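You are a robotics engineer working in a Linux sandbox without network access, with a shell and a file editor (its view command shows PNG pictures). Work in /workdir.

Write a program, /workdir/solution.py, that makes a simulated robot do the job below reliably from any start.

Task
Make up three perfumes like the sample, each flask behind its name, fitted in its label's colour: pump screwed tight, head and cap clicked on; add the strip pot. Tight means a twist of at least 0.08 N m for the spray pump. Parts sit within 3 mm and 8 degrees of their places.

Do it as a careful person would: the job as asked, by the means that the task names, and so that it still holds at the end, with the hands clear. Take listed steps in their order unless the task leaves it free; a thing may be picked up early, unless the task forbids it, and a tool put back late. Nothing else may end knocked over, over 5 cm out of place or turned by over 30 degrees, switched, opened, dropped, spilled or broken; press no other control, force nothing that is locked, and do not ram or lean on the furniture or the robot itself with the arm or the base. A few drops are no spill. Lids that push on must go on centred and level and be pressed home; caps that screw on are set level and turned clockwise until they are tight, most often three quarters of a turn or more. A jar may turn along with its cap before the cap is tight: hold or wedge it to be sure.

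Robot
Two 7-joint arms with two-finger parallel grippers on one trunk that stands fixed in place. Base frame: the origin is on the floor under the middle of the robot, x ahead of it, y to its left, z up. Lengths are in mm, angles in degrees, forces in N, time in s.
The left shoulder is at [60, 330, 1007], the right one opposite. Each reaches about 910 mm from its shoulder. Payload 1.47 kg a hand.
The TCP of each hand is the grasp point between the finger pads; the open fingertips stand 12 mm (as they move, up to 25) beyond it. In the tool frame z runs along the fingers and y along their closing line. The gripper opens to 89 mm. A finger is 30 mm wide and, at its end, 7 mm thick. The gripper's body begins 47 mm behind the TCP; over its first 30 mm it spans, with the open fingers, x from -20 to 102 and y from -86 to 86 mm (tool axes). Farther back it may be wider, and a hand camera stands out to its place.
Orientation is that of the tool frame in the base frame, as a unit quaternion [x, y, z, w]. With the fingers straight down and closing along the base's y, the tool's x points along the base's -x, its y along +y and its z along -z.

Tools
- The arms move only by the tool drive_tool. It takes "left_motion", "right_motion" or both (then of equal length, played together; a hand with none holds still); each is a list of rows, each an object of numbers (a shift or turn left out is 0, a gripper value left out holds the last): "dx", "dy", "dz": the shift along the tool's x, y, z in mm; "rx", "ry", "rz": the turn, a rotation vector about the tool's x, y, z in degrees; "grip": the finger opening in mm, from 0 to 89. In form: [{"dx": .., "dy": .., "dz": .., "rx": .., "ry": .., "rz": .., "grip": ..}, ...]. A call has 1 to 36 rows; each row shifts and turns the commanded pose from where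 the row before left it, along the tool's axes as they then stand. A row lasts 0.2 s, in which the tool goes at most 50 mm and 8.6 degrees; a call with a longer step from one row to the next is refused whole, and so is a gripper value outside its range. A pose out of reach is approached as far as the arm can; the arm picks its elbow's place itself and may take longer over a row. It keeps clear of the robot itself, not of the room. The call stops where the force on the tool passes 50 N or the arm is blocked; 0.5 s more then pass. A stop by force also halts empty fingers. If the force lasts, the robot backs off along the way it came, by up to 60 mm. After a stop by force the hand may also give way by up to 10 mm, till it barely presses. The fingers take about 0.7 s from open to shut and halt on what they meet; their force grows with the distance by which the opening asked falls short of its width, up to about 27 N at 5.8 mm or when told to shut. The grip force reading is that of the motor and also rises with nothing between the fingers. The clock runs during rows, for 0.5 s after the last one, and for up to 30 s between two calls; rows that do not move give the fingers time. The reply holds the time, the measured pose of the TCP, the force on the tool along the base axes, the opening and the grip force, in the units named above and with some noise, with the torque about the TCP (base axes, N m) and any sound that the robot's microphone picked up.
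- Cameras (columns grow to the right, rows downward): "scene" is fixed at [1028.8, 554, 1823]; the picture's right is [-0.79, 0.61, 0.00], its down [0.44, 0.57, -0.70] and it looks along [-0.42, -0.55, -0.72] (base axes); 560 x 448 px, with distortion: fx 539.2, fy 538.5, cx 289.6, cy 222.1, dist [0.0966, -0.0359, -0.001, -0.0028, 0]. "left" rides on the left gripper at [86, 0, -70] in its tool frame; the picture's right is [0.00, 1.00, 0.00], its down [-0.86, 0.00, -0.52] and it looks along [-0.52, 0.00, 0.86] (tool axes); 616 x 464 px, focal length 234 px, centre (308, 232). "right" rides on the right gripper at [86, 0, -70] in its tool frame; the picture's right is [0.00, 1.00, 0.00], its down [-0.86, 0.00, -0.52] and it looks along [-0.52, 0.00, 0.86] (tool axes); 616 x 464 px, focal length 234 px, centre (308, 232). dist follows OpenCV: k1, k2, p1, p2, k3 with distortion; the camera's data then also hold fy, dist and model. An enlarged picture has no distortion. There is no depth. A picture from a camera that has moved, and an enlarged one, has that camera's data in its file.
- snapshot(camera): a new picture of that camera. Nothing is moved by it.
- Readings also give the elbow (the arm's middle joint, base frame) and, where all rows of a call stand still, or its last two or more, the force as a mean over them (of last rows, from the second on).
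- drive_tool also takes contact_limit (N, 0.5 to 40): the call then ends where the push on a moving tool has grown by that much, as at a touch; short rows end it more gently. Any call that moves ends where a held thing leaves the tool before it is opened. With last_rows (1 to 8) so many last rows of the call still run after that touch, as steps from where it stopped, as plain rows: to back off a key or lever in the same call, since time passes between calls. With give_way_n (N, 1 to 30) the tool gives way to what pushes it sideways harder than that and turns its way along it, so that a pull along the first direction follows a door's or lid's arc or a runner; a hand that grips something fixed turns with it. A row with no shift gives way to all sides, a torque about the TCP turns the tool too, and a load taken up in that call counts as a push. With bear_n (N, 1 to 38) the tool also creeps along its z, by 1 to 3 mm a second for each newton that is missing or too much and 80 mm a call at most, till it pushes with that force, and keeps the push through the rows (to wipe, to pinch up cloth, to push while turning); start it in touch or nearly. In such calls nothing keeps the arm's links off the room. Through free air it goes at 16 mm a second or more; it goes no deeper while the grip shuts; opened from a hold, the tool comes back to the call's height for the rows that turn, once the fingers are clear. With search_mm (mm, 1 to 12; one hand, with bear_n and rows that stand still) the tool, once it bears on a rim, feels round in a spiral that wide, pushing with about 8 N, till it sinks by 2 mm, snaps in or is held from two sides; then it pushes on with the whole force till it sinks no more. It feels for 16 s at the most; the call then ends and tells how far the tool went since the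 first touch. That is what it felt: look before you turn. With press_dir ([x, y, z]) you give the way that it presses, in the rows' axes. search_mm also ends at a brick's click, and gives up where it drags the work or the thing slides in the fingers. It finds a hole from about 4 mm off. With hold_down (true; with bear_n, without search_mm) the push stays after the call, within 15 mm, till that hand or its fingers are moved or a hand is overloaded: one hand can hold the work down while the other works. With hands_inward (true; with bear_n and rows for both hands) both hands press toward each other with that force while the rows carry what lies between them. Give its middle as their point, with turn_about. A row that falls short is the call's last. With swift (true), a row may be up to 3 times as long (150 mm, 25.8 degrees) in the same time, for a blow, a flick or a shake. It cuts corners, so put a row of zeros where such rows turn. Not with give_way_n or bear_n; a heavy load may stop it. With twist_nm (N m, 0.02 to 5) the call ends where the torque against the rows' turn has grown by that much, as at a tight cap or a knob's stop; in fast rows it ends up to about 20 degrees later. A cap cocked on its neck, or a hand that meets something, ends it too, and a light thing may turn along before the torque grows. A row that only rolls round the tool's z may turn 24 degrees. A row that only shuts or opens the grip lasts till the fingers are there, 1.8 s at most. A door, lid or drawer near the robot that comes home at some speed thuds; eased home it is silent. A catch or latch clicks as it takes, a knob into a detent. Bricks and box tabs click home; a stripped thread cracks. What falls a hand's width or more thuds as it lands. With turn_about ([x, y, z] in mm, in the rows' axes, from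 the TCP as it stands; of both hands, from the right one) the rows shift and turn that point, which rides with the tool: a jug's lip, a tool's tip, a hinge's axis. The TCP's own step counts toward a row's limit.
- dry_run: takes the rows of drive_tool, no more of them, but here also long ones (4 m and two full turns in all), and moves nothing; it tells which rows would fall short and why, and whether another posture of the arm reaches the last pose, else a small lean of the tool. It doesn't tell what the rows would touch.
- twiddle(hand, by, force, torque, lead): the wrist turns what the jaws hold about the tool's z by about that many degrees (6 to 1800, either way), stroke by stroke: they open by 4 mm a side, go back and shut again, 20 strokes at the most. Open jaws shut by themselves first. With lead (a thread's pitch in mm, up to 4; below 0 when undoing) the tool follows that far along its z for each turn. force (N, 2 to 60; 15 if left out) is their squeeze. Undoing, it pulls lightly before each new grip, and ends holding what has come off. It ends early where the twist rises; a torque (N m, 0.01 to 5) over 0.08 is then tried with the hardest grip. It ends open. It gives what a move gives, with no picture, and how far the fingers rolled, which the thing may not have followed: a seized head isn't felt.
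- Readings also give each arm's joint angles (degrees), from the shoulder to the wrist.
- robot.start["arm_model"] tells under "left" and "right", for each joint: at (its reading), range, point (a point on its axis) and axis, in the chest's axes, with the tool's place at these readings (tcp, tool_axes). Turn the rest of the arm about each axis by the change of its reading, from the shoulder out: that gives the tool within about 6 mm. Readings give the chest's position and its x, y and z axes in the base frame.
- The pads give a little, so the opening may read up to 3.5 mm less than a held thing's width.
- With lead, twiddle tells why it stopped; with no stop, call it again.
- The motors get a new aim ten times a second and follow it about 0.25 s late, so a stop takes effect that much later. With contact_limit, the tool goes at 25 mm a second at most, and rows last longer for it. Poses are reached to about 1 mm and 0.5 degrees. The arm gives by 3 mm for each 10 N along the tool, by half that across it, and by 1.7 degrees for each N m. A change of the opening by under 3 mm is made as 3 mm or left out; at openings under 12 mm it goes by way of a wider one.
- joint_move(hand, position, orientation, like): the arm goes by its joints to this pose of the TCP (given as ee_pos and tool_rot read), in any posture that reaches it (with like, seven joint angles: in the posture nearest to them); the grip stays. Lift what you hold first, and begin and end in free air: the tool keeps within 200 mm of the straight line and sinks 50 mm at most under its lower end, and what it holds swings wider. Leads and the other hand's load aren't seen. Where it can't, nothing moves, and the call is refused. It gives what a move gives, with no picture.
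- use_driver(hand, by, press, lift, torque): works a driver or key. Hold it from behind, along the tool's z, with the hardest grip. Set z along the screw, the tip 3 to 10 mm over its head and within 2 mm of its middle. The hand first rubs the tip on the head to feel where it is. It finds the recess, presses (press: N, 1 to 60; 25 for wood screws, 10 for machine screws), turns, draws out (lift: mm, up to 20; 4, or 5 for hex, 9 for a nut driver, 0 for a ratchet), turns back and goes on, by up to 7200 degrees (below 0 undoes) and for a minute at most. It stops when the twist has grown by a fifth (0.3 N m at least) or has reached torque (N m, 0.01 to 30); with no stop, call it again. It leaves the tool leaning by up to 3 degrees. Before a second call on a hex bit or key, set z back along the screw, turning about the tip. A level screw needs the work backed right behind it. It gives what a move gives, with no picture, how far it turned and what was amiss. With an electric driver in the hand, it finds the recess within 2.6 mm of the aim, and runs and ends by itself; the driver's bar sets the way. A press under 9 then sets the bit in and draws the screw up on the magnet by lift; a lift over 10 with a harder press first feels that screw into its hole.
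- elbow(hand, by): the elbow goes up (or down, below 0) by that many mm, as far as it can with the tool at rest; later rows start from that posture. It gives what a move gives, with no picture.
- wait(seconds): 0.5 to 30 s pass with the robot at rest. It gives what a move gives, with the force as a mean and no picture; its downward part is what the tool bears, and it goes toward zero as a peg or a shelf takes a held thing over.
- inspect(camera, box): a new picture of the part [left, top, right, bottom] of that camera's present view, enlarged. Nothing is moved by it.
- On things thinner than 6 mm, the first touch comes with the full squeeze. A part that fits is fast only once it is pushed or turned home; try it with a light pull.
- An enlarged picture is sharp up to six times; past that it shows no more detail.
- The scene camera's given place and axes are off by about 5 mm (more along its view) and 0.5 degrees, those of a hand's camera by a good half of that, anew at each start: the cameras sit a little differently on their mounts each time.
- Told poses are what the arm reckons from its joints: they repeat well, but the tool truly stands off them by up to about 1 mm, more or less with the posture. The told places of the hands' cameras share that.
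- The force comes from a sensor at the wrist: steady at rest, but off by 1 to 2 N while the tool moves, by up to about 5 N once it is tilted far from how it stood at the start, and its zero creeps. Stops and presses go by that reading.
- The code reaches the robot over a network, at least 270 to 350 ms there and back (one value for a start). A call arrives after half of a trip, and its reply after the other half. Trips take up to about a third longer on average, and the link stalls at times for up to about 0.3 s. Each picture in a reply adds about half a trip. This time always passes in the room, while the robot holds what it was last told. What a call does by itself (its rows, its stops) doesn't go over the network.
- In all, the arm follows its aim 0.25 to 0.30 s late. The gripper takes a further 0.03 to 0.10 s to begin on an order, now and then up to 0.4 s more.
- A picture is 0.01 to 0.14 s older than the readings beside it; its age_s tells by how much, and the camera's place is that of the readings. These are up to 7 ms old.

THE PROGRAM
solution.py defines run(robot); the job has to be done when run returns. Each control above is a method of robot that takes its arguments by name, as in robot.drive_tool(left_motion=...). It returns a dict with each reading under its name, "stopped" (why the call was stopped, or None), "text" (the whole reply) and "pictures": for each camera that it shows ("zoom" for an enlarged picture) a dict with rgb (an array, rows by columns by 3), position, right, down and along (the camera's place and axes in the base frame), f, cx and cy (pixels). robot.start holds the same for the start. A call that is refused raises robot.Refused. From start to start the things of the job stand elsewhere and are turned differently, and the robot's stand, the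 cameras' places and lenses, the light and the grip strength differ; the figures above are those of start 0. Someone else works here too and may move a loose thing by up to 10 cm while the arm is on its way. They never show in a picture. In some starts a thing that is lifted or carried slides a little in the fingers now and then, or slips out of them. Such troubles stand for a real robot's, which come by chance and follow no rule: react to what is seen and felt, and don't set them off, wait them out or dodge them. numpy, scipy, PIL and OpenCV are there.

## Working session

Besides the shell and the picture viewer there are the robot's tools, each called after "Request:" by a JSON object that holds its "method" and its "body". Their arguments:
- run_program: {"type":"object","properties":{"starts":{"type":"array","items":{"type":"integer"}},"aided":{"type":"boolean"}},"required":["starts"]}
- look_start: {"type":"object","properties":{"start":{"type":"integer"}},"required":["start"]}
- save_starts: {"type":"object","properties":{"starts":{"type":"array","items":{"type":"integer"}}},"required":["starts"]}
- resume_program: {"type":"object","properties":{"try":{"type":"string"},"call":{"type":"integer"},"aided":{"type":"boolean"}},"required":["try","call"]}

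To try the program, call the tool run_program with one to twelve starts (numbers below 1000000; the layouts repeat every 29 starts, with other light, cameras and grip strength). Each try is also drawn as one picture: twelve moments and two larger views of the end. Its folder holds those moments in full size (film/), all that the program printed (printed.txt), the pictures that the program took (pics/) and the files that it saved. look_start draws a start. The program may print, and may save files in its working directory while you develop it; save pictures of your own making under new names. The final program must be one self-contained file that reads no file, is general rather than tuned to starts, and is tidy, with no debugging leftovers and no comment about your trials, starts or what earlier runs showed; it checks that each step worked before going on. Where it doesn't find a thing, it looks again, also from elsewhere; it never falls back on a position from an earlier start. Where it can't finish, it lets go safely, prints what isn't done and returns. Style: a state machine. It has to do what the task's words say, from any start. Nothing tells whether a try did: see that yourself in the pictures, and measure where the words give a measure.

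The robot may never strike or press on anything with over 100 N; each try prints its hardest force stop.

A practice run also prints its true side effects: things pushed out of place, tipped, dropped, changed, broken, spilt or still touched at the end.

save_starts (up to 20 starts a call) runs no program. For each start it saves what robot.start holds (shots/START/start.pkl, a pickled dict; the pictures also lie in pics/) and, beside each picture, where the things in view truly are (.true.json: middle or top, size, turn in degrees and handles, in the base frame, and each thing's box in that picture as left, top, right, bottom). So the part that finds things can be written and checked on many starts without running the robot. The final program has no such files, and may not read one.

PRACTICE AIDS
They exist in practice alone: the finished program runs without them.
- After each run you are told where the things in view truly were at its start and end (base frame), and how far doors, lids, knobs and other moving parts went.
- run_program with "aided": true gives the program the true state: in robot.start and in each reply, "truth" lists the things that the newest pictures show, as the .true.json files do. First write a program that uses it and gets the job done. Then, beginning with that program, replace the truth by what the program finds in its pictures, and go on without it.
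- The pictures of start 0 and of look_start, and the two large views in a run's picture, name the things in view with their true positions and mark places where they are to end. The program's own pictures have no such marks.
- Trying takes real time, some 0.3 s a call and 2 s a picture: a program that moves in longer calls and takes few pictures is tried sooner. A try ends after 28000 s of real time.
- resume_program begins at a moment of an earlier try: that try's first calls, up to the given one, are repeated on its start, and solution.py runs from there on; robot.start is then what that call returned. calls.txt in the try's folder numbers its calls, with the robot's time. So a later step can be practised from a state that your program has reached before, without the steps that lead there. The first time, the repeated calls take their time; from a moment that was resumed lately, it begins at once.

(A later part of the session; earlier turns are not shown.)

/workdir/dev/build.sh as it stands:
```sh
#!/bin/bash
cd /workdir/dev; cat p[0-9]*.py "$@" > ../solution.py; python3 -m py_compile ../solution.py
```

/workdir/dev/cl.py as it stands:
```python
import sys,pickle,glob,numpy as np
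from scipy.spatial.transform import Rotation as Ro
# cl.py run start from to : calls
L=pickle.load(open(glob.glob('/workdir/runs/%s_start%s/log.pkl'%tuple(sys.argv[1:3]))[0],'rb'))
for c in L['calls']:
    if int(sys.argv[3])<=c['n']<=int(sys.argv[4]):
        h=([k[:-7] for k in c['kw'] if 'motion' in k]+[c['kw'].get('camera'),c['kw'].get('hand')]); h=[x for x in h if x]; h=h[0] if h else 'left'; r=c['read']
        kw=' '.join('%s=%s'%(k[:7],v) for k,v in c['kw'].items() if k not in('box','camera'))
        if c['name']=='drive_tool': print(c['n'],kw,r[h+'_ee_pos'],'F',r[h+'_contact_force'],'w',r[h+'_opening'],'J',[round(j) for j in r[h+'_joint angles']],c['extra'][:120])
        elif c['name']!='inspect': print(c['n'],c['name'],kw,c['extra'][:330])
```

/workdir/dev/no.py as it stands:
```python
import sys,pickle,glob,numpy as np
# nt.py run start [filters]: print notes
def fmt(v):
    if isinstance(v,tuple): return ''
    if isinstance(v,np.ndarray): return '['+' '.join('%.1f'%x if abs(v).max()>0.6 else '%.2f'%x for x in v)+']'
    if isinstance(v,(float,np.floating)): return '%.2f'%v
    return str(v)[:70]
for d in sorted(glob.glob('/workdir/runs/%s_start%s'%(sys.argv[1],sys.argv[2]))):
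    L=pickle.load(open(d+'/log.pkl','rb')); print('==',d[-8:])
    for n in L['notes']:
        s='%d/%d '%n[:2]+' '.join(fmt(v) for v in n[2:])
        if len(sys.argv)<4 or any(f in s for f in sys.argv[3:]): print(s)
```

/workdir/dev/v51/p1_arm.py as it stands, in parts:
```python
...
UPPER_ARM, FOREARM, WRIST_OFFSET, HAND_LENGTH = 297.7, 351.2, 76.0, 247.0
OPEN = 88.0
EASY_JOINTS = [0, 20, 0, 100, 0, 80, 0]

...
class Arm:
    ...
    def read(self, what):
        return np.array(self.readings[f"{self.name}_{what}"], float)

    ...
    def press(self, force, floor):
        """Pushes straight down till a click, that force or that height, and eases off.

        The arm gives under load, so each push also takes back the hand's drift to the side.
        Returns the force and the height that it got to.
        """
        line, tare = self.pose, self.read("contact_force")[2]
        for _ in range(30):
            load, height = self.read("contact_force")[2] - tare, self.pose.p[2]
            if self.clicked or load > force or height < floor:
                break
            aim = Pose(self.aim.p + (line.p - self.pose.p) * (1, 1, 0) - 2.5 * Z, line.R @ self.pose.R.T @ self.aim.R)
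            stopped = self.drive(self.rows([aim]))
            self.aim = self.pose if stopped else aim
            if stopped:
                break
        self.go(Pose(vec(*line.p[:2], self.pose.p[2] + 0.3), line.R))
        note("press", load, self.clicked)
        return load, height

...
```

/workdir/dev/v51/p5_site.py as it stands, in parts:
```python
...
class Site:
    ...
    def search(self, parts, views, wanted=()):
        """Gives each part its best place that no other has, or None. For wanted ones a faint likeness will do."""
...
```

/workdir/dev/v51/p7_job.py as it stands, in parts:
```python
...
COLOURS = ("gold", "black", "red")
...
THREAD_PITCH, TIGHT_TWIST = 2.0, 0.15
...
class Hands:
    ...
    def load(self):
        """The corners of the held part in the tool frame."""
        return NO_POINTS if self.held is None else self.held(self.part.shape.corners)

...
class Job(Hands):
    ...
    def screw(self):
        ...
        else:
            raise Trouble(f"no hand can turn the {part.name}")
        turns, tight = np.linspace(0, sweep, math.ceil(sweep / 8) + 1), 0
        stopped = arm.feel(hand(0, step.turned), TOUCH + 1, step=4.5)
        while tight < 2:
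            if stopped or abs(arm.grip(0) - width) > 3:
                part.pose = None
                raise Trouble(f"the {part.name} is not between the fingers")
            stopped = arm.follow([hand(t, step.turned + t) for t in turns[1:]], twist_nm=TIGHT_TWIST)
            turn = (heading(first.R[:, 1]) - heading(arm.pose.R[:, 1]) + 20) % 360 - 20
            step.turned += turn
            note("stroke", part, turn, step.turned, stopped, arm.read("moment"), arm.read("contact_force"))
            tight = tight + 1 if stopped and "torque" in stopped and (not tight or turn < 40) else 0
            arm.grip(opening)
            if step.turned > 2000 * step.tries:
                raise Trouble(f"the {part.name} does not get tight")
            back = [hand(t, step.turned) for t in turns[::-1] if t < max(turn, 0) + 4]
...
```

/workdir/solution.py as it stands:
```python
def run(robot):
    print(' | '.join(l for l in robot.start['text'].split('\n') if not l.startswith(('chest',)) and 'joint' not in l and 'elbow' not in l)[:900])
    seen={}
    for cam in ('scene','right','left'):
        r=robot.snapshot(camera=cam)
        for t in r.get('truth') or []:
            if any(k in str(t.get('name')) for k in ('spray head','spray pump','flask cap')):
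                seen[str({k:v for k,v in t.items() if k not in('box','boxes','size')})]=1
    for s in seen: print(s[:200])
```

```bash
cd /workdir/dev; cat > peek3.py <<'E'
def run(robot):
    print(' | '.join(l for l in robot.start['text'].split('\n') if not l.startswith(('chest','left')) and 'joint' not in l and 'elbow' not in l)[:900])
    seen={}
    for cam in ('scene','right'):
        r=robot.snapshot(camera=cam)
        for t in r.get('truth') or []:
            if any(k in str(t.get('name')) for k in ('spray head',)) and t['centre'][2]>800:
                seen[str({k:v for k,v in t.items() if k not in('box','boxes','size')})]=1
    for s in seen: print(s[:200])
E
cp peek3.py ../solution.py; sed -n 320,335p ../runs/047_start277/calls.txt; python3 no.py 048 277 head | head -20; python3 - <<'E'
import pickle,glob,collections,re
c=collections.Counter()
for f in glob.glob('/workdir/runs/0[34]*/log.pkl'):
    L=pickle.load(open(f,'rb'))
    for k in L['calls']:
        if k['name']!='dry_run':
            for part in k['extra'].split(' | '):
                if re.search('sound|snap|click|thud|heard',part): c[(re.sub(r'[\d.]+','N',part)[:150],k['state'].split()[0]+' '+k['state'].split()[-1])]+=1
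for k,v in c.most_common(40): print(v,k)
E
```

```text
320 637.6 s inspect
321 639.9 s drive_tool
322 640.2 s inspect
323 641.7 s drive_tool
324 642.1 s dry_run
325 646.5 s drive_tool
326 648.3 s drive_tool
327 651.0 s drive_tool
328 652.0 s drive_tool
329 653.0 s drive_tool
330 654.0 s drive_tool
331 655.1 s drive_tool
332 656.3 s drive_tool
333 657.5 s drive_tool
334 658.0 s dry_run
335 661.4 s drive_tool
== start277
298/40 look gold head 1.00 [-0.00 -0.00 -0.01] 
298/40 ends gold head 0.02 0.13
301/40 plan gold head 0 r3.8 10/68>9/-29 w13
302/41 there gold head 0.92 [0.26 -0.20 -0.00] 1.00 
304/42 there gold head 0.88 [-0.04 -0.12 -0.01] 1.00 
305/42 grip gold head 13.50 13.80
309/42 set gold head 10 [0.0 -0.8 -1.0]
314/42 pressed gold head True -5.02
319/43 look black head 1.00 [-0.01 -0.00 -0.01] 
319/43 ends black head 0.01 0.13
322/43 plan black head 0 r2.5 0/62>0/-23 w13
323/44 there black head 0.94 [0.06 0.10 -0.01] 1.00 
325/45 there black head 0.98 [-0.07 0.24 -0.02] 1.00 
326/45 grip black head 13.50 13.80
330/45 set black head 0 [0.27 0.55 -0.19]
337/45 pressed black head True -5.19
342/46 look red head 1.00 [-0.01 -0.00 -0.01] 
342/46 ends red head 0.01 0.13
345/46 plan red head 0 r2.5 0/70>0/-17 w13
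232 ('heard: snap', 'set head')
167 ('heard: snap', 'push cap')
59 ('heard: snap', 'set cap')
16 ('heard: thud', 'carry carry')
5 ('heard: thud', 'carry cap')
3 ('heard: thud', 'carry head')
3 ('heard: thud', 'carry pump')
2 ('heard: snap', 'push head')
2 ('heard: thud', 'carry pot')
2 ('heard: thud, thud', 'carry carry')
1 ('heard: thud, thud, thud, thud', 'recover head')
1 ('heard: thud, thud', 'recover pump')
1 ('heard: thud, thud, thud', 'recover cap')
1 ('heard: snap', 'release cap')
1 ('heard: thud, thud', 'recover flask')
1 ('heard: thud, thud, thud', 'recover flask')
1 ('heard: thud, thud', 'release pump')
1 ('heard: thud, thud', 'carry pump')
1 ('heard: thud', 'recover head')
```

Request:
{"method": "resume_program", "body": {"try": "047_start277", "call": 330, "aided": true}}

```text
start 277: the program ran to its end; ended at 655 s after 2 calls; force stops 0; side effects: pf head gold is still touched; picture: runs/050_start277/film.png
truly, at the start (base frame, mm): iris flask middle [671.0, 80.0, 799.0], turned 133.0 degrees; cedar flask middle [736.0, 90.0, 799.0], turned -110.0 degrees; rose flask middle [596.0, 90.0, 799.0], turned -82.0 degrees; strip pot middle [730.0, -237.0, 809.0], turned 144.0 degrees; spray pump middle [733.0, -290.0, 805.0], turned -90.0 degrees; spray head middle [587.0, -355.0, 774.0], turned -90.0 degrees; flask cap middle [736.0, 168.0, 786.0], turned -90.0 degrees; spray pump middle [597.0, -290.0, 805.0], turned -90.0 degrees; spray head middle [637.0, -355.0, 774.0], turned -90.0 degrees; flask cap middle [652.0, 170.0, 782.0], turned 11.0 degrees; spray pump middle [665.0, -290.0, 805.0], turned -90.0 degrees; spray head middle [687.0, -355.0, 774.0], turned -90.0 degrees; flask cap middle [596.0, 187.0, 782.0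], turned -2.0 degrees; perfume stand middle [642.0, -100.0, 779.0], turned -90.0 degrees
truly, at the end (base frame, mm): iris flask middle [655.0, -8.0, 807.0], turned 90.0 degrees; cedar flask middle [655.0, -74.0, 807.0], turned -88.0 degrees; rose flask middle [655.0, -140.0, 807.0], turned -88.0 degrees; strip pot middle [730.0, -237.0, 809.0], turned 144.0 degrees; spray pump middle [655.0, -8.0, 819.0], turned 32.0 degrees; spray head middle [655.0, -8.0, 854.0], turned -145.0 degrees; flask cap middle [736.0, 168.0, 786.0], turned -90.0 degrees; spray pump middle [655.0, -74.0, 819.0], turned -107.0 degrees; spray head middle [637.0, -355.0, 774.0], turned -90.0 degrees; flask cap middle [653.0, 167.0, 783.0], turned -83.0 degrees; spray pump middle [655.0, -140.0, 819.0], turned -23.0 degrees; spray head middle [687.0, -355.0, 774.0], turned -90.0 degrees; flask cap middle [596.0, 184.0, 783.0], turned -91.0 degrees; sample spray middle [753.0, -68.0, 818.0], turned -90.0 degrees; perfume stand middle [643.0, -100.0, 779.0], turned -90.0 degrees; craft board middle [665.0, -100.0, 787.0], turned -90.0 degrees
truly, parts that move: palette lid turns from 0 (shut) to 115 (open) degrees: -0 at the start, -0 to -0 on the way, -0 at the end; right bench drawer slides from 0 (shut) to 280 (open) mm: 0 at the start, 0 to 0 on the way, 0 at the end
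time_s: 654.0 | right_ee_pos: [663.2, -8.8, 877.7] | right_tool_rot: [0.996, 0.001, 0.087, 0.003] | right_contact_force: [-0.3, 0.3, 4.9] | right_moment: [0.1, 0.01, 0.01] | right_opening: 13.2 | right_grip_force: 27.9 | heard: snap
{'name': 'spray head', 'centre': [655.0, -8.0, 854.0], 'yaw': -145.0, 'tilt': 1, 'foot_top_z': [848.0, 860.0]}
```

```bash
cd /workdir/dev; cat > peek3.py <<'E'
import numpy as np
from scipy.spatial.transform import Rotation
def run(robot):
    R=Rotation.from_quat(robot.start['right_tool_rot']).as_matrix()
    def show(r,tag):
        s=robot.snapshot(camera='scene'); s2=robot.snapshot(camera='right')
        T={t['name']:(t['centre'],t['tilt']) for t in (s.get('truth') or [])+(s2.get('truth') or []) if t['name'] in('spray head','iris flask') and abs(t['centre'][1]+8)<5}
        print(tag,r['right_ee_pos'],r['right_contact_force'],'snap' in r['text'],T)
    def move(dz):
        d=R.T@np.array([0,0,dz]); return robot.drive_tool(right_motion=[dict(dx=d[0],dy=d[1],dz=d[2])])
    show(move(7),'up')
    show(move(-7),'down')
    for k in range(4): show(move(-2.5),'press')
    show(move(10),'ease')
    show(robot.drive_tool(right_motion=[dict(grip=22)]),'open')
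    show(move(20),'lift')
E
cp peek3.py ../solution.py; python3 - <<'E'
import pickle,glob,collections,numpy as np
H=collections.defaultdict(list)
for f in sorted(glob.glob('/workdir/runs/0[34]*/log.pkl')):
    L=pickle.load(open(f,'rb')); last=None
    for n in L['notes']:
        if n[2]=='press': last=n
        if n[2]=='pressed' and last is not None and n[4] is True and len(n)>5: H[n[3].split()[1]].append((float(last[3]),float(n[5])))
    z=collections.Counter()
    for e in L['log']:
        for t in e['truth'] or []:
            if t['name']=='spray head' and 849<t['centre'][2]<860 and 'cap' in e['tag']: z[(round(t['centre'][1]/30),t['centre'][2])]+=1
    for k in z: H['z'].append(k[1])
for k in ('head','cap'):
    a=np.array(H[k]); print(k,len(a),np.percentile(a[:,0],[0,5,25,50,75,95,100]).round(1),np.percentile(a[:,1],[0,5,25,50,75,95,100]).round(1))
print(collections.Counter(H['z']))
E
```

```text
head 231 [ 4.8  5.3  6.4  7.6  9.5 11.  17.4] [-7.4 -5.7 -5.2 -4.9 -4.2 -2.7 -1.7]
cap 59 [10.9 11.3 12.6 14.  14.6 15.6 16. ] [-13.8 -13.  -12.3 -11.9 -11.6 -10.7  -8.7]
Counter({852.0: 174, 853.0: 56, 854.0: 2, 856.0: 1})
```

Request:
{"method": "resume_program", "body": {"try": "047_start277", "call": 330, "aided": true}}

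```text
start 277: the program ran to its end; ended at 673 s after 27 calls; force stops 0; side effects: none; picture: runs/051_start277/film.png
truly, at the start (base frame, mm): iris flask middle [671.0, 80.0, 799.0], turned 133.0 degrees; cedar flask middle [736.0, 90.0, 799.0], turned -110.0 degrees; rose flask middle [596.0, 90.0, 799.0], turned -82.0 degrees; strip pot middle [730.0, -237.0, 809.0], turned 144.0 degrees; spray pump middle [733.0, -290.0, 805.0], turned -90.0 degrees; spray head middle [587.0, -355.0, 774.0], turned -90.0 degrees; flask cap middle [736.0, 168.0, 786.0], turned -90.0 degrees; spray pump middle [597.0, -290.0, 805.0], turned -90.0 degrees; spray head middle [637.0, -355.0, 774.0], turned -90.0 degrees; flask cap middle [652.0, 170.0, 782.0], turned 11.0 degrees; spray pump middle [665.0, -290.0, 805.0], turned -90.0 degrees; spray head middle [687.0, -355.0, 774.0], turned -90.0 degrees; flask cap middle [596.0, 187.0, 782.0], turned -2.0 degrees; perfume stand middle [642.0, -100.0, 779.0], turned -90.0 degrees
truly, at the end (base frame, mm): iris flask middle [655.0, -8.0, 807.0], turned 90.0 degrees; cedar flask middle [655.0, -74.0, 807.0], turned -88.0 degrees; rose flask middle [655.0, -140.0, 807.0], turned -88.0 degrees; strip pot middle [730.0, -237.0, 809.0], turned 144.0 degrees; spray pump middle [655.0, -8.0, 819.0], turned 32.0 degrees; spray head middle [655.0, -8.0, 852.0], turned -146.0 degrees; flask cap middle [736.0, 168.0, 786.0], turned -90.0 degrees; spray pump middle [655.0, -74.0, 819.0], turned -107.0 degrees; spray head middle [637.0, -355.0, 774.0], turned -90.0 degrees; flask cap middle [653.0, 167.0, 783.0], turned -83.0 degrees; spray pump middle [655.0, -140.0, 819.0], turned -23.0 degrees; spray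 head middle [687.0, -355.0, 774.0], turned -90.0 degrees; flask cap middle [596.0, 184.0, 783.0], turned -91.0 degrees; sample spray middle [753.0, -68.0, 818.0], turned -90.0 degrees; perfume stand middle [643.0, -100.0, 779.0], turned -90.0 degrees; craft board middle [665.0, -100.0, 787.0], turned -90.0 degrees
up [662.8, -9.4, 880.5] [0.0, -0.7, -1.2] False {'iris flask': ([655.0, -8.0, 811.0], 1), 'spray head': ([655.0, -9.0, 857.0], 1)}
down [663.2, -8.3, 877.3] [-0.1, 0.6, 2.9] False {'iris flask': ([655.0, -8.0, 807.0], 0), 'spray head': ([655.0, -8.0, 853.0], 1)}
press [663.4, -8.5, 877.2] [-1.2, -0.3, 4.9] False {'iris flask': ([655.0, -8.0, 807.0], 0), 'spray head': ([656.0, -8.0, 853.0], 1)}
press [663.8, -8.5, 876.0] [-2.7, -1.3, 7.4] False {'iris flask': ([656.0, -8.0, 808.0], 1), 'spray head': ([656.0, -8.0, 852.0], 1)}
press [663.9, -8.5, 876.0] [-2.3, -1.2, 9.5] False {'iris flask': ([656.0, -8.0, 807.0], 1), 'spray head': ([656.0, -8.0, 852.0], 1)}
press [664.3, -8.4, 876.0] [-3.0, -1.8, 12.9] False {'iris flask': ([656.0, -8.0, 808.0], 1), 'spray head': ([657.0, -8.0, 852.0], 1)}
ease [663.4, -8.9, 876.2] [-0.4, 0.0, 2.0] False {'iris flask': ([655.0, -8.0, 808.0], 0), 'spray head': ([655.0, -8.0, 852.0], 1)}
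open [663.2, -10.0, 873.3] [0.0, -0.1, -0.6] False {'iris flask': ([655.0, -8.0, 807.0], 0), 'spray head': ([655.0, -8.0, 852.0], 1)}
lift [663.5, -10.2, 894.1] [-0.1, -0.5, 0.0] False {'iris flask': ([655.0, -8.0, 807.0], 0), 'spray head': ([655.0, -8.0, 852.0], 1)}
```

```bash
cd /workdir/dev; python3 - <<'E'
import pickle,glob,collections,numpy as np
for f in sorted(glob.glob('/workdir/runs/0[34]*/log.pkl')):
    L=pickle.load(open(f,'rb')); z=collections.defaultdict(list)
    for e in L['log']:
        for t in e['truth'] or []:
            if t['name']=='spray head' and 853<t['centre'][2]<860 and 'cap' in e['tag']: z[(round(t['centre'][1]),t['centre'][2],t['tilt'])].append(e['n'])
    if z: print(f[-22:],{k:(v[0],v[-1]) for k,v in z.items()})
    c=collections.Counter()
    e=L['log'][-1]
    for t in e['truth'] or []:
        if t['name']=='flask cap' and 847<t['centre'][2]<865: print('  cap',f[-22:],t['centre'],t['tilt'])
E
sed -n 196,222p ../runs/047_start281/calls.txt | tr '\n' ';'; echo; sed -n 270,325p ../runs/047_start281/calls.txt | tr '\n' ';'; grep -n "def plan_stroke" -A32 p6_plan.py
```

```text
  cap s/033_start227/log.pkl [656.0, 25.0, 848.0] 0
ns/035_start33/log.pkl {(-24, 854.0, 1): (605, 611), (-24, 854.0, 0): (645, 747)}
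ns/035_start40/log.pkl {(44, 856.0, 26): (803, 832), (44, 856.0, 25): (863, 866)}
s/044_start270/log.pkl {(-140, 854.0, 0): (786, 857)}
196 389.3 s drive_tool;197 390.4 s drive_tool;198 397.0 s drive_tool;199 398.3 s drive_tool;200 399.6 s drive_tool;201 400.1 s dry_run;202 405.4 s drive_tool;203 405.8 s dry_run;204 406.2 s dry_run;205 411.7 s drive_tool;206 413.8 s drive_tool;207 415.2 s drive_tool;208 419.9 s drive_tool;209 421.2 s drive_tool;210 426.3 s drive_tool;211 427.8 s drive_tool;212 432.6 s drive_tool;213 434.0 s drive_tool;214 438.9 s drive_tool;215 440.2 s drive_tool;216 441.9 s drive_tool;217 443.2 s drive_tool;218 443.5 s dry_run;219 446.3 s drive_tool;220 446.6 s inspect;221 447.2 s dry_run;222 449.1 s drive_tool;
270 538.4 s inspect;271 540.0 s drive_tool;272 540.6 s dry_run;273 545.7 s drive_tool;274 546.9 s drive_tool;275 553.2 s drive_tool;276 554.3 s drive_tool;277 555.4 s drive_tool;278 556.5 s drive_tool;279 557.7 s drive_tool;280 559.2 s drive_tool;281 559.8 s dry_run;282 560.2 s dry_run;283 564.0 s drive_tool;284 566.0 s drive_tool;285 567.3 s drive_tool;286 572.2 s drive_tool;287 573.5 s drive_tool;288 578.5 s drive_tool;289 579.8 s drive_tool;290 584.5 s drive_tool;291 585.8 s drive_tool;292 590.7 s drive_tool;293 592.1 s drive_tool;294 597.0 s drive_tool;295 598.3 s drive_tool;296 603.2 s drive_tool;297 604.5 s drive_tool;298 609.2 s drive_tool;299 610.5 s drive_tool;300 615.5 s drive_tool;301 616.9 s drive_tool;302 621.6 s drive_tool;303 623.0 s drive_tool;304 627.8 s drive_tool;305 629.1 s drive_tool;306 633.9 s drive_tool;307 635.1 s drive_tool;308 640.0 s drive_tool;309 641.3 s drive_tool;310 646.0 s drive_tool;311 647.2 s drive_tool;312 652.1 s drive_tool;313 653.4 s drive_tool;314 655.4 s drive_tool;315 656.7 s drive_tool;316 658.4 s drive_tool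;317 659.7 s drive_tool;318 661.1 s drive_tool;319 662.4 s drive_tool;320 663.7 s drive_tool;321 664.2 s dry_run;322 666.3 s drive_tool;323 666.7 s inspect;324 667.5 s dry_run;325 667.9 s dry_run;235:def plan_stroke(room, arms, pump):
236-    """The arm, its first pose and the sweep of a clockwise stroke about the pump's axis; best first."""
237-    options, width = [], 2 * pump.shape.half[0]
238-    for arm, lean in itertools.product(arms, (0, 8, 16, 24, 32)):
239-        R = tool_axes(0, lean)
240-        corner = R @ vec(-15.5 if lean else 0, 0, fingertip(width))
241-        tip = R @ vec(-lean / 5, 0, fingertip(width) - 8)
242-        place = vec(-tip[0], 0, -corner[2] - pump.shape.half[2] + 2.2)
243-        poses, costs = around(room, arm, pump.pose.p, Pose(place, R), width + 2 * FINGER_PLAY)
244-        for first, steps in itertools.product(range(24), (4, 6, 8, 10)):
245-            worst = np.roll(costs, -first)[:steps + 1].max()
246-            options.append((worst + lean / 8 - steps / 5, (arm, poses[first], 15 * steps)))
247-    return best_first(options)
248-
249-
250-def plan_push(room, arms, top):
251-    """The arm and the pose in which its shut fingertips touch a level face; best first."""
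252-    options = []
253-    for arm, lean in itertools.product(arms, (0, 8, 16, 24, 32)):
254-        R = tool_axes(0, lean)
255-        poses, costs = around(room, arm, top, Pose(-R @ vec(-13 if lean else 0, 0, fingertip(0)), R), 0)
256-        options += [(cost + lean / 8 + arm.aim.turn_to(pose) / 180, (arm, pose)) for cost, pose in zip(costs, poses)]
257-    return best_first(options)
258-
259-
260-def plan_look(room, arm, point, sight):
261-    """TCP poses that show the point from about the direction of sight; best first."""
262-    inward = unit((arm.shoulder - point) * (1, 1, 0))
263-    options = []
264-    for yaw, lean in itertools.product(range(-90, 91, 30), range(0, 51, 10)):
265-        R = tool_axes(heading(-inward) + yaw, lean)
266-        for give, distance in itertools.product((0, 0.2, 0.4, 0.7), (225, 290, 350)):
267-            direction = unit(sight + give * inward)
```

```bash
cd /workdir/dev; cat > peek3.py <<'E'
def run(robot):
    print(' | '.join(l for l in robot.start['text'].split('\n') if not l.startswith(('chest','left')) and 'elbow' not in l)[:900])
    seen={}
    for cam in ('scene','right'):
        r=robot.snapshot(camera=cam)
        for t in r.get('truth') or []:
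            if any(k in str(t.get('name')) for k in ('spray pump','cedar')) and t['centre'][2]>800:
                seen[str({k:v for k,v in t.items() if k not in('box','boxes','size')})]=1
    for s in seen: print(s[:200])
E
cp peek3.py ../solution.py; python3 no.py 048 281 stroke | head -22; python3 no.py 035 40 head | head -40 | cut -c1-150
```

```text
== start281
149/33 stroke gold pump 150.00 150.00 None [-0.01 0.00 0.02] [0.00 0.00 0.20]
153/33 stroke gold pump 149.84 299.84 None [-0.04 0.00 0.01] [0.00 0.20 -0.10]
157/33 stroke gold pump 150.00 449.84 None [-0.02 -0.01 0.01] [0.00 0.40 0.00]
161/33 stroke gold pump 150.16 600.00 None [-0.02 -0.03 0.00] [0.10 0.10 -0.20]
165/33 stroke gold pump 149.84 749.84 None [-0.03 -0.09 0.00] [0.7 -0.1 -0.2]
169/33 stroke gold pump 150.00 899.84 None [-0.05 -0.01 0.00] [0.20 0.20 0.00]
173/33 stroke gold pump 149.84 1049.68 None [-0.05 -0.12 -0.02] [1.0 -0.5 -0.2]
177/33 stroke gold pump 29.15 1078.83 stopped in row 5 (left hand): the torque grew by the amount asked; the [-0.03 -0.03 -0.09] [-0.50 0.20 0.30]
181/33 stroke gold pump 6.51 1085.34 stopped in row 3 (left hand): the torque grew by the amount asked; the [-0.03 -0.04 -0.10] [0.10 0.40 -0.10]
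210/36 stroke black pump 150.16 150.16 None [-0.02 -0.05 0.00] [-0.50 0.20 -0.20]
214/36 stroke black pump 150.00 300.16 None [-0.01 -0.05 0.00] [-0.10 0.10 -0.30]
218/36 stroke black pump 149.84 450.00 None [-0.02 -0.07 0.00] [-0.10 0.00 0.10]
222/36 stroke black pump 149.84 599.84 None [-0.04 -0.09 0.00] [0.20 0.10 0.00]
226/36 stroke black pump 150.16 750.00 None [0.00 -0.06 0.00] [-0.10 0.00 0.00]
230/36 stroke black pump 150.16 900.16 None [-0.02 -0.03 0.01] [-0.10 0.00 -0.20]
234/36 stroke black pump 150.08 1050.24 None [-0.01 -0.06 0.00] [-0.30 0.10 0.00]
238/36 stroke black pump 29.26 1079.50 stopped in row 5 (left hand): the torque grew by the amount asked; the [-0.03 -0.07 -0.05] [-0.40 0.10 0.40]
242/36 stroke black pump 9.07 1088.58 stopped in row 3 (left hand): the torque grew by the amount asked; the [-0.02 -0.06 -0.12] [-0.20 -0.30 0.00]
299/45 stroke red pump 149.95 149.95 None [-0.01 -0.10 0.01] [0.00 0.30 -0.10]
303/45 stroke red pump 150.12 300.07 None [-0.09 -0.22 0.00] [1.9 -0.7 -0.3]
307/45 stroke red pump 149.79 449.86 None [-0.06 -0.04 0.02] [-1.7 0.4 3.1]
== _start40
247/44 offers [('gold head', np.float64(0.99), [638.0, -306.0, 774.0], np.float64(1.
247/44 scan [('gold head', ([638.0, -306.0, 774.0], np.True_)), ('gold cap', ([786
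410/51 look gold head 1.00 [0.00 0.00 -0.01] 
410/51 ends gold head 0.03 0.13
413/51 plan gold head 0 r5.3 19/-103>20/0 w13
414/52 there gold head 0.99 [-0.43 0.12 -0.01] 1.00 
416/53 there gold head 0.97 [-0.29 0.10 -0.01] 1.00 
417/53 grip gold head 13.60 13.80
420/53 INJECTED gold head 26 27 [705.0 42.0 872.0]
449/61 offers [('gold head', np.float64(0.56), [668.0, 35.0, 797.0], np.float64(0.0)
449/61 scan [('gold head', ([668.0, 34.0, 796.0], np.True_)), ('gold cap', ([786.0
454/62 look black head 0.99 [-0.01 0.01 -0.01] 
454/62 ends black head 0.04 0.13
457/62 plan black head 0 r5.0 10/-83>9/4 w13
458/63 there black head 0.99 [-0.09 0.04 -0.01] 1.00 
460/64 there black head 0.99 [0.05 0.02 -0.01] 1.00 
461/64 grip black head 13.60 13.80
465/64 set black head 0 [0.29 -0.39 -0.58]
471/64 pressed black head True -5.28
476/65 look red head 1.00 [-0.00 -0.00 -0.01] 
476/65 ends red head 0.02 0.13
479/65 plan red head 0 r4.4 10/-54>9/-21 w13
480/66 there red head 0.99 [-0.45 0.24 -0.02] 1.00 
482/67 there red head 0.98 [0.12 0.02 -0.01] 1.00 
483/67 grip red head 13.60 13.80
486/67 INJECTED red head 5 14 [738.0 -234.0 835.0]
516/75 offers [('gold head', np.float64(0.64), [666.0, 58.0, 797.0], np.float64(-0.0
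516/75 scan [('gold head', ([668.0, 58.0, 796.0], np.True_)), ('gold cap', ([786.0
521/76 look red head 0.98 [0.00 -0.00 -0.00] 
521/76 ends red head 0.29 0.13
524/76 plan red head 0 r60.4 0/-94>89/-96 w13 REST
525/77 there red head 0.97 [0.06 0.01 -0.01] 1.00 
527/78 there red head 0.94 [0.14 0.08 -0.00] 1.00 
528/78 grip red head 13.60 13.80
532/78 set red head 0 [0.4 -1.3 -0.1]
543/81 look gold head 0.38 [-0.1 1.7 -0.0] 
543/81 PRINT look: the gold head is not where it was seen
570/89 offers [('gold head', np.float64(0.54), [668.0, 33.0, 797.0], np.float64(0.0)
570/89 scan [('gold head', ([668.0, 32.0, 796.0], np.True_)), ('gold cap', ([786.0
```

Request:
{"method": "resume_program", "body": {"try": "047_start281", "call": 216, "aided": true}}

```text
start 281: the program ran to its end; ended at 443 s after 2 calls; force stops 0; side effects: none; picture: runs/052_start281/film.png
truly, at the start (base frame, mm): iris flask middle [616.0, 240.0, 799.0], turned -75.0 degrees; cedar flask middle [686.0, 240.0, 799.0], turned -110.0 degrees; rose flask middle [546.0, 240.0, 799.0], turned -82.0 degrees; strip pot middle [685.0, -364.0, 801.0], turned 176.0 degrees; spray pump middle [683.0, -140.0, 805.0], turned -90.0 degrees; spray head middle [553.0, -203.0, 774.0], turned -28.0 degrees; flask cap middle [686.0, 318.0, 786.0], turned -90.0 degrees; spray pump middle [547.0, -140.0, 805.0], turned -90.0 degrees; spray head middle [587.0, -205.0, 774.0], turned -90.0 degrees; flask cap middle [605.0, 323.0, 782.0], turned -157.0 degrees; spray pump middle [604.0, -169.0, 779.0], turned 135.0 degrees; spray head middle [637.0, -205.0, 774.0], turned -90.0 degrees; flask cap middle [541.0, 334.0, 782.0], turned -75.0 degrees; perfume stand middle [593.0, 50.0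, 779.0], turned -90.0 degrees; craft board middle [615.0, 50.0, 787.0], turned -90.0 degrees; nail polish cap middle [760.0, 461.0, 799.0], turned -88.0 degrees
truly, at the end (base frame, mm): iris flask middle [605.0, 142.0, 807.0], turned -88.0 degrees; cedar flask middle [605.0, 76.0, 807.0], turned -90.0 degrees; rose flask middle [604.0, 10.0, 807.0], turned -90.0 degrees; strip pot middle [685.0, -364.0, 801.0], turned 176.0 degrees; spray pump middle [605.0, 142.0, 819.0], turned -79.0 degrees; spray head middle [553.0, -203.0, 774.0], turned -28.0 degrees; flask cap middle [686.0, 318.0, 786.0], turned -90.0 degrees; spray pump middle [605.0, 76.0, 823.0], turned -71.0 degrees; spray head middle [587.0, -205.0, 774.0], turned -90.0 degrees; flask cap middle [603.0, 326.0, 783.0], turned 124.0 degrees; spray pump middle [604.0, -167.0, 779.0], turned 91.0 degrees; spray head middle [637.0, -205.0, 774.0], turned -90.0 degrees; flask cap middle [539.0, 333.0, 783.0], turned -141.0 degrees; perfume stand middle [592.0, 50.0, 779.0], turned -90.0 degrees; sample spray middle [702.0, 82.0, 818.0], turned -90.0 degrees; craft board middle [615.0, 50.0, 787.0], turned -90.0 degrees
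truly, parts that move: palette lid turns from 0 (shut) to 115 (open) degrees: -0 at the start, -0 to -0 on the way, -0 at the end
time_s: 441.5 | right_ee_pos: [340.8, -469.8, 1081.7] | right_tool_rot: [1.0, -0.001, 0.0, 0.001] | right_contact_force: [0.1, -0.4, -0.5] | right_mean force: [0.17, -0.39, -0.48] | right_moment: [0.05, 0.02, 0.01] | right_opening: 29.6 | right_grip_force: 0.0 | right_joint angles: [4.1, -35.2, -21.5, 127.0, -12.4, 86.4, -12.8]
{'name': 'cedar flask', 'centre': [605.0, 76.0, 807.0], 'yaw': -90.0, 'tilt': 0, 'foot_top_z': [776.0, 839.0]}
{'name': 'spray pump', 'centre': [605.0, 142.0, 819.0], 'yaw': -79.0, 'tilt': 0, 'foot_top_z': [785.0, 852.0]}
{'name': 'spray pump', 'centre': [605.0, 76.0, 823.0], 'yaw': -71.0, 'tilt': 0, 'foot_top_z': [790.0, 857.0]}
```

```bash
cd /workdir/dev; cat > peek3.py <<'E'
def run(robot):
    f=lambda r:print(' | '.join(l for l in r['text'].split('\n') if not l.startswith(('chest','right')) and 'elbow' not in l)[:900])
    f(robot.start)
    f(robot.drive_tool(left_motion=[dict(grip=29.6)]))
E
cp peek3.py ../solution.py; python3 cl.py 048 281 206 220 | cut -c1-200
```

```text
206 dry_run left_mo=6 every row is in reach
207 left_mo=19 [604.2, 76.0, 883.5] F [-0.3, 0.2, -0.3] w 29.6 J [32, 30, -8, 91, 5, 60, 82] 
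208 left_mo=6 contact=5.0 [604.3, 75.7, 860.6] F [-0.3, 0.1, 0.0] w 29.6 J [32, 31, -8, 92, 5, 57, 82] 
209 left_mo=1 [604.4, 75.8, 860.8] F [-0.1, 0.0, 0.0] w 21.5 J [32, 31, -8, 92, 5, 57, 82] 
210 left_mo=19 twist_n=0.15 [604.0, 75.6, 860.5] F [-0.5, 0.2, -0.2] w 21.5 J [10, 32, 18, 92, -12, 57, -58] 
211 left_mo=1 [604.1, 75.6, 861.5] F [-0.3, 0.1, -0.1] w 29.6 J [10, 32, 18, 92, -12, 58, -58] 
212 left_mo=20 [604.4, 76.1, 861.4] F [-0.2, 0.3, -0.1] w 29.6 J [31, 31, -8, 92, 5, 57, 82] 
213 left_mo=1 [604.2, 75.7, 861.6] F [-0.2, 0.1, 0.0] w 21.5 J [31, 31, -8, 92, 5, 57, 82] 
214 left_mo=19 twist_n=0.15 [604.3, 75.9, 860.9] F [-0.1, 0.1, -0.3] w 21.5 J [10, 32, 19, 92, -12, 58, -58] 
215 left_mo=1 [604.4, 75.9, 860.8] F [-0.3, -0.1, -0.3] w 29.6 J [10, 32, 19, 92, -12, 58, -57] 
216 left_mo=20 [604.3, 75.0, 860.7] F [-0.4, 0.3, -0.2] w 29.6 J [31, 31, -7, 92, 4, 57, 82] 
217 left_mo=1 [604.4, 75.8, 861.6] F [-0.2, 0.0, -0.2] w 21.5 J [31, 31, -7, 92, 4, 57, 83] 
218 left_mo=19 twist_n=0.15 [604.5, 75.5, 860.5] F [-0.1, 0.0, 0.1] w 21.5 J [10, 32, 19, 92, -12, 58, -57] 
219 left_mo=1 [604.4, 75.7, 861.6] F [-0.2, 0.1, 0.0] w 29.6 J [10, 32, 19, 92, -12, 58, -57] 
220 left_mo=20 [603.9, 75.6, 861.4] F [-0.2, 0.4, -0.3] w 29.6 J [31, 31, -7, 92, 4, 57, 82] 
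```

Request:
{"method": "resume_program", "body": {"try": "047_start281", "call": 216, "aided": true}}

```text
start 281: the program ran to its end; ended at 443 s after 1 calls; force stops 0; side effects: none; picture: runs/053_start281/film.png
truly, at the start (base frame, mm): iris flask middle [616.0, 240.0, 799.0], turned -75.0 degrees; cedar flask middle [686.0, 240.0, 799.0], turned -110.0 degrees; rose flask middle [546.0, 240.0, 799.0], turned -82.0 degrees; strip pot middle [685.0, -364.0, 801.0], turned 176.0 degrees; spray pump middle [683.0, -140.0, 805.0], turned -90.0 degrees; spray head middle [553.0, -203.0, 774.0], turned -28.0 degrees; flask cap middle [686.0, 318.0, 786.0], turned -90.0 degrees; spray pump middle [547.0, -140.0, 805.0], turned -90.0 degrees; spray head middle [587.0, -205.0, 774.0], turned -90.0 degrees; flask cap middle [605.0, 323.0, 782.0], turned -157.0 degrees; spray pump middle [604.0, -169.0, 779.0], turned 135.0 degrees; spray head middle [637.0, -205.0, 774.0], turned -90.0 degrees; flask cap middle [541.0, 334.0, 782.0], turned -75.0 degrees; perfume stand middle [593.0, 50.0, 779.0], turned -90.0 degrees; craft board middle [615.0, 50.0, 787.0], turned -90.0 degrees; nail polish cap middle [760.0, 461.0, 799.0], turned -88.0 degrees
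truly, at the end (base frame, mm): iris flask middle [605.0, 142.0, 807.0], turned -88.0 degrees; cedar flask middle [605.0, 76.0, 807.0], turned -90.0 degrees; rose flask middle [604.0, 10.0, 807.0], turned -90.0 degrees; strip pot middle [685.0, -364.0, 801.0], turned 176.0 degrees; spray pump middle [605.0, 142.0, 819.0], turned -79.0 degrees; spray head middle [553.0, -203.0, 774.0], turned -28.0 degrees; flask cap middle [686.0, 318.0, 786.0], turned -90.0 degrees; spray pump middle [605.0, 76.0, 823.0], turned -71.0 degrees; spray head middle [587.0, -205.0, 774.0], turned -90.0 degrees; flask cap middle [603.0, 326.0, 783.0], turned 124.0 degrees; spray pump middle [604.0, -167.0, 779.0], turned 91.0 degrees; spray head middle [637.0, -205.0, 774.0], turned -90.0 degrees; flask cap middle [539.0, 333.0, 783.0], turned -141.0 degrees; perfume stand middle [592.0, 50.0, 779.0], turned -90.0 degrees; sample spray middle [702.0, 82.0, 818.0], turned -90.0 degrees; craft board middle [615.0, 50.0, 787.0], turned -90.0 degrees
time_s: 441.5 | left_ee_pos: [605.6, 76.4, 862.8] | left_tool_rot: [0.863, 0.505, -0.003, 0.002] | left_contact_force: [-0.3, 0.1, -0.1] | left_mean force: [-0.37, 0.15, -0.21] | left_moment: [-0.01, -0.06, -0.01] | left_opening: 29.2 | left_grip_force: 0.1 | left_joint angles: [34.1, 31.5, -11.5, 92.0, 7.6, 57.2, 80.8] | left joints allow a turn about the tool's z of: [290.0, -120.0]
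time_s: 442.6 | left_ee_pos: [605.6, 76.4, 862.7] | left_tool_rot: [0.863, 0.505, -0.003, 0.003] | left_contact_force: [-0.4, 0.2, -0.2] | left_mean force: [-0.36, 0.13, -0.2] | left_moment: [-0.02, -0.07, -0.01] | left_opening: 29.2 | left_grip_force: 0.1 | left_joint angles: [34.1, 31.5, -11.5, 92.0, 7.6, 57.2, 80.8] | left joints allow a turn about the tool's z of: [290.0, -120.0]
```

```bash
cd /workdir/dev; python3 - <<'E'
s=open('p7_job.py').read()
s=s.replace("for t in turns[1:]], twist_nm=TIGHT_TWIST)","for t in np.maximum(turns, 4)], twist_nm=TIGHT_TWIST)")
open('p7_job.py','w').write(s)
s=open('p1_arm.py').read()
s=s.replace('''        """Pushes straight down till a click, that force or that height, and eases off.
''','''        """Pushes straight down till that force (after a click, a lighter one) or that height, and eases off.
''')
s=s.replace("if self.clicked or load > force or height < floor:","if load > (SEATING_FORCE if self.clicked else force) or height < floor:")
s=s.replace("OPEN = 88.0\n","OPEN, SEATING_FORCE = 88.0, 9.0\n")
open('p1_arm.py','w').write(s)
E
cat > neck.py <<'E'
def inject(job):
    # takes the first tries of each pump as near misses, so that it is moved about at the neck
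    f=job.engages
    def engages(level,attempt):
        ok=f(level,attempt)
        return ok and (job.part.kind!='pump' or attempt>=1+COLOURS.index(job.part.paint)*2)
    job.engages=engages
E
./build.sh dbg.py neck.py; python3 fin.py 047
```

```text
(no output)
```

View /workdir/v/m.png

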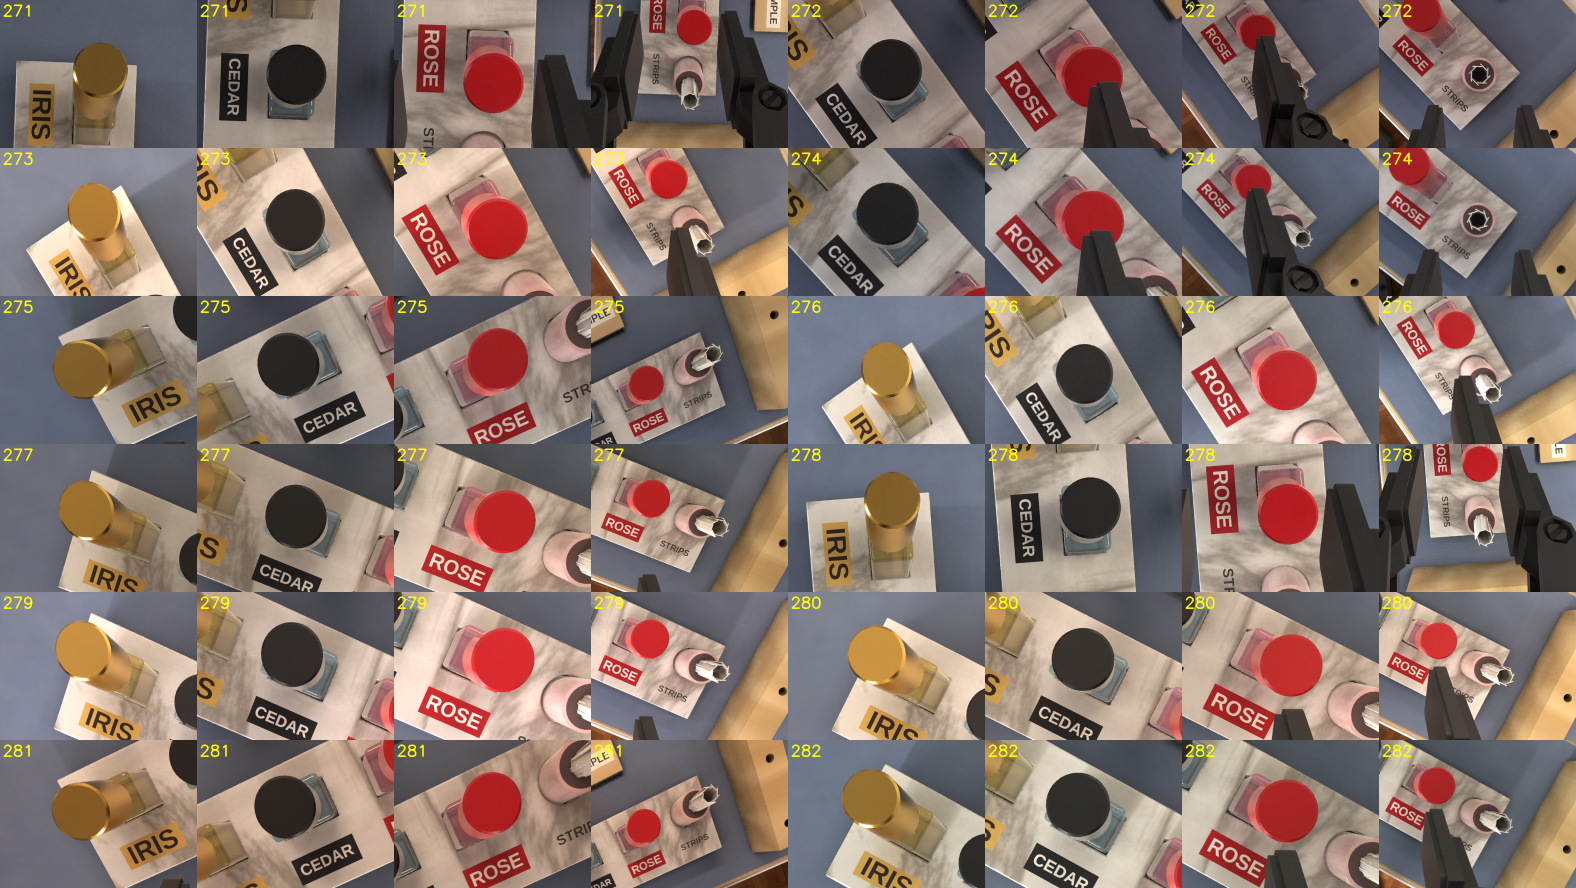

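```bash
cd /workdir/dev; ./build.sh dbg.py neck.py; grep -n "SEATING_FORCE\|np.maximum(turns" ../solution.py; tail -8 ../solution.py
```

```text
116:OPEN, SEATING_FORCE = 88.0, 9.0
318:            if load > (SEATING_FORCE if self.clicked else force) or height < floor:
1832:            stopped = arm.follow([hand(t, step.turned + t) for t in np.maximum(turns, 4)], twist_nm=TIGHT_TWIST)
        site=s and dict(stand=plain(s.stand),board=plain(s.board),parts=[(p.kind,p.paint,p.name,plain(p.pose)) for p in s.parts])),open('log.pkl','wb'))
def inject(job):
    # takes the first tries of each pump as near misses, so that it is moved about at the neck
    f=job.engages
    def engages(level,attempt):
        ok=f(level,attempt)
        return ok and (job.part.kind!='pump' or attempt>=1+COLOURS.index(job.part.paint)*2)
    job.engages=engages
```

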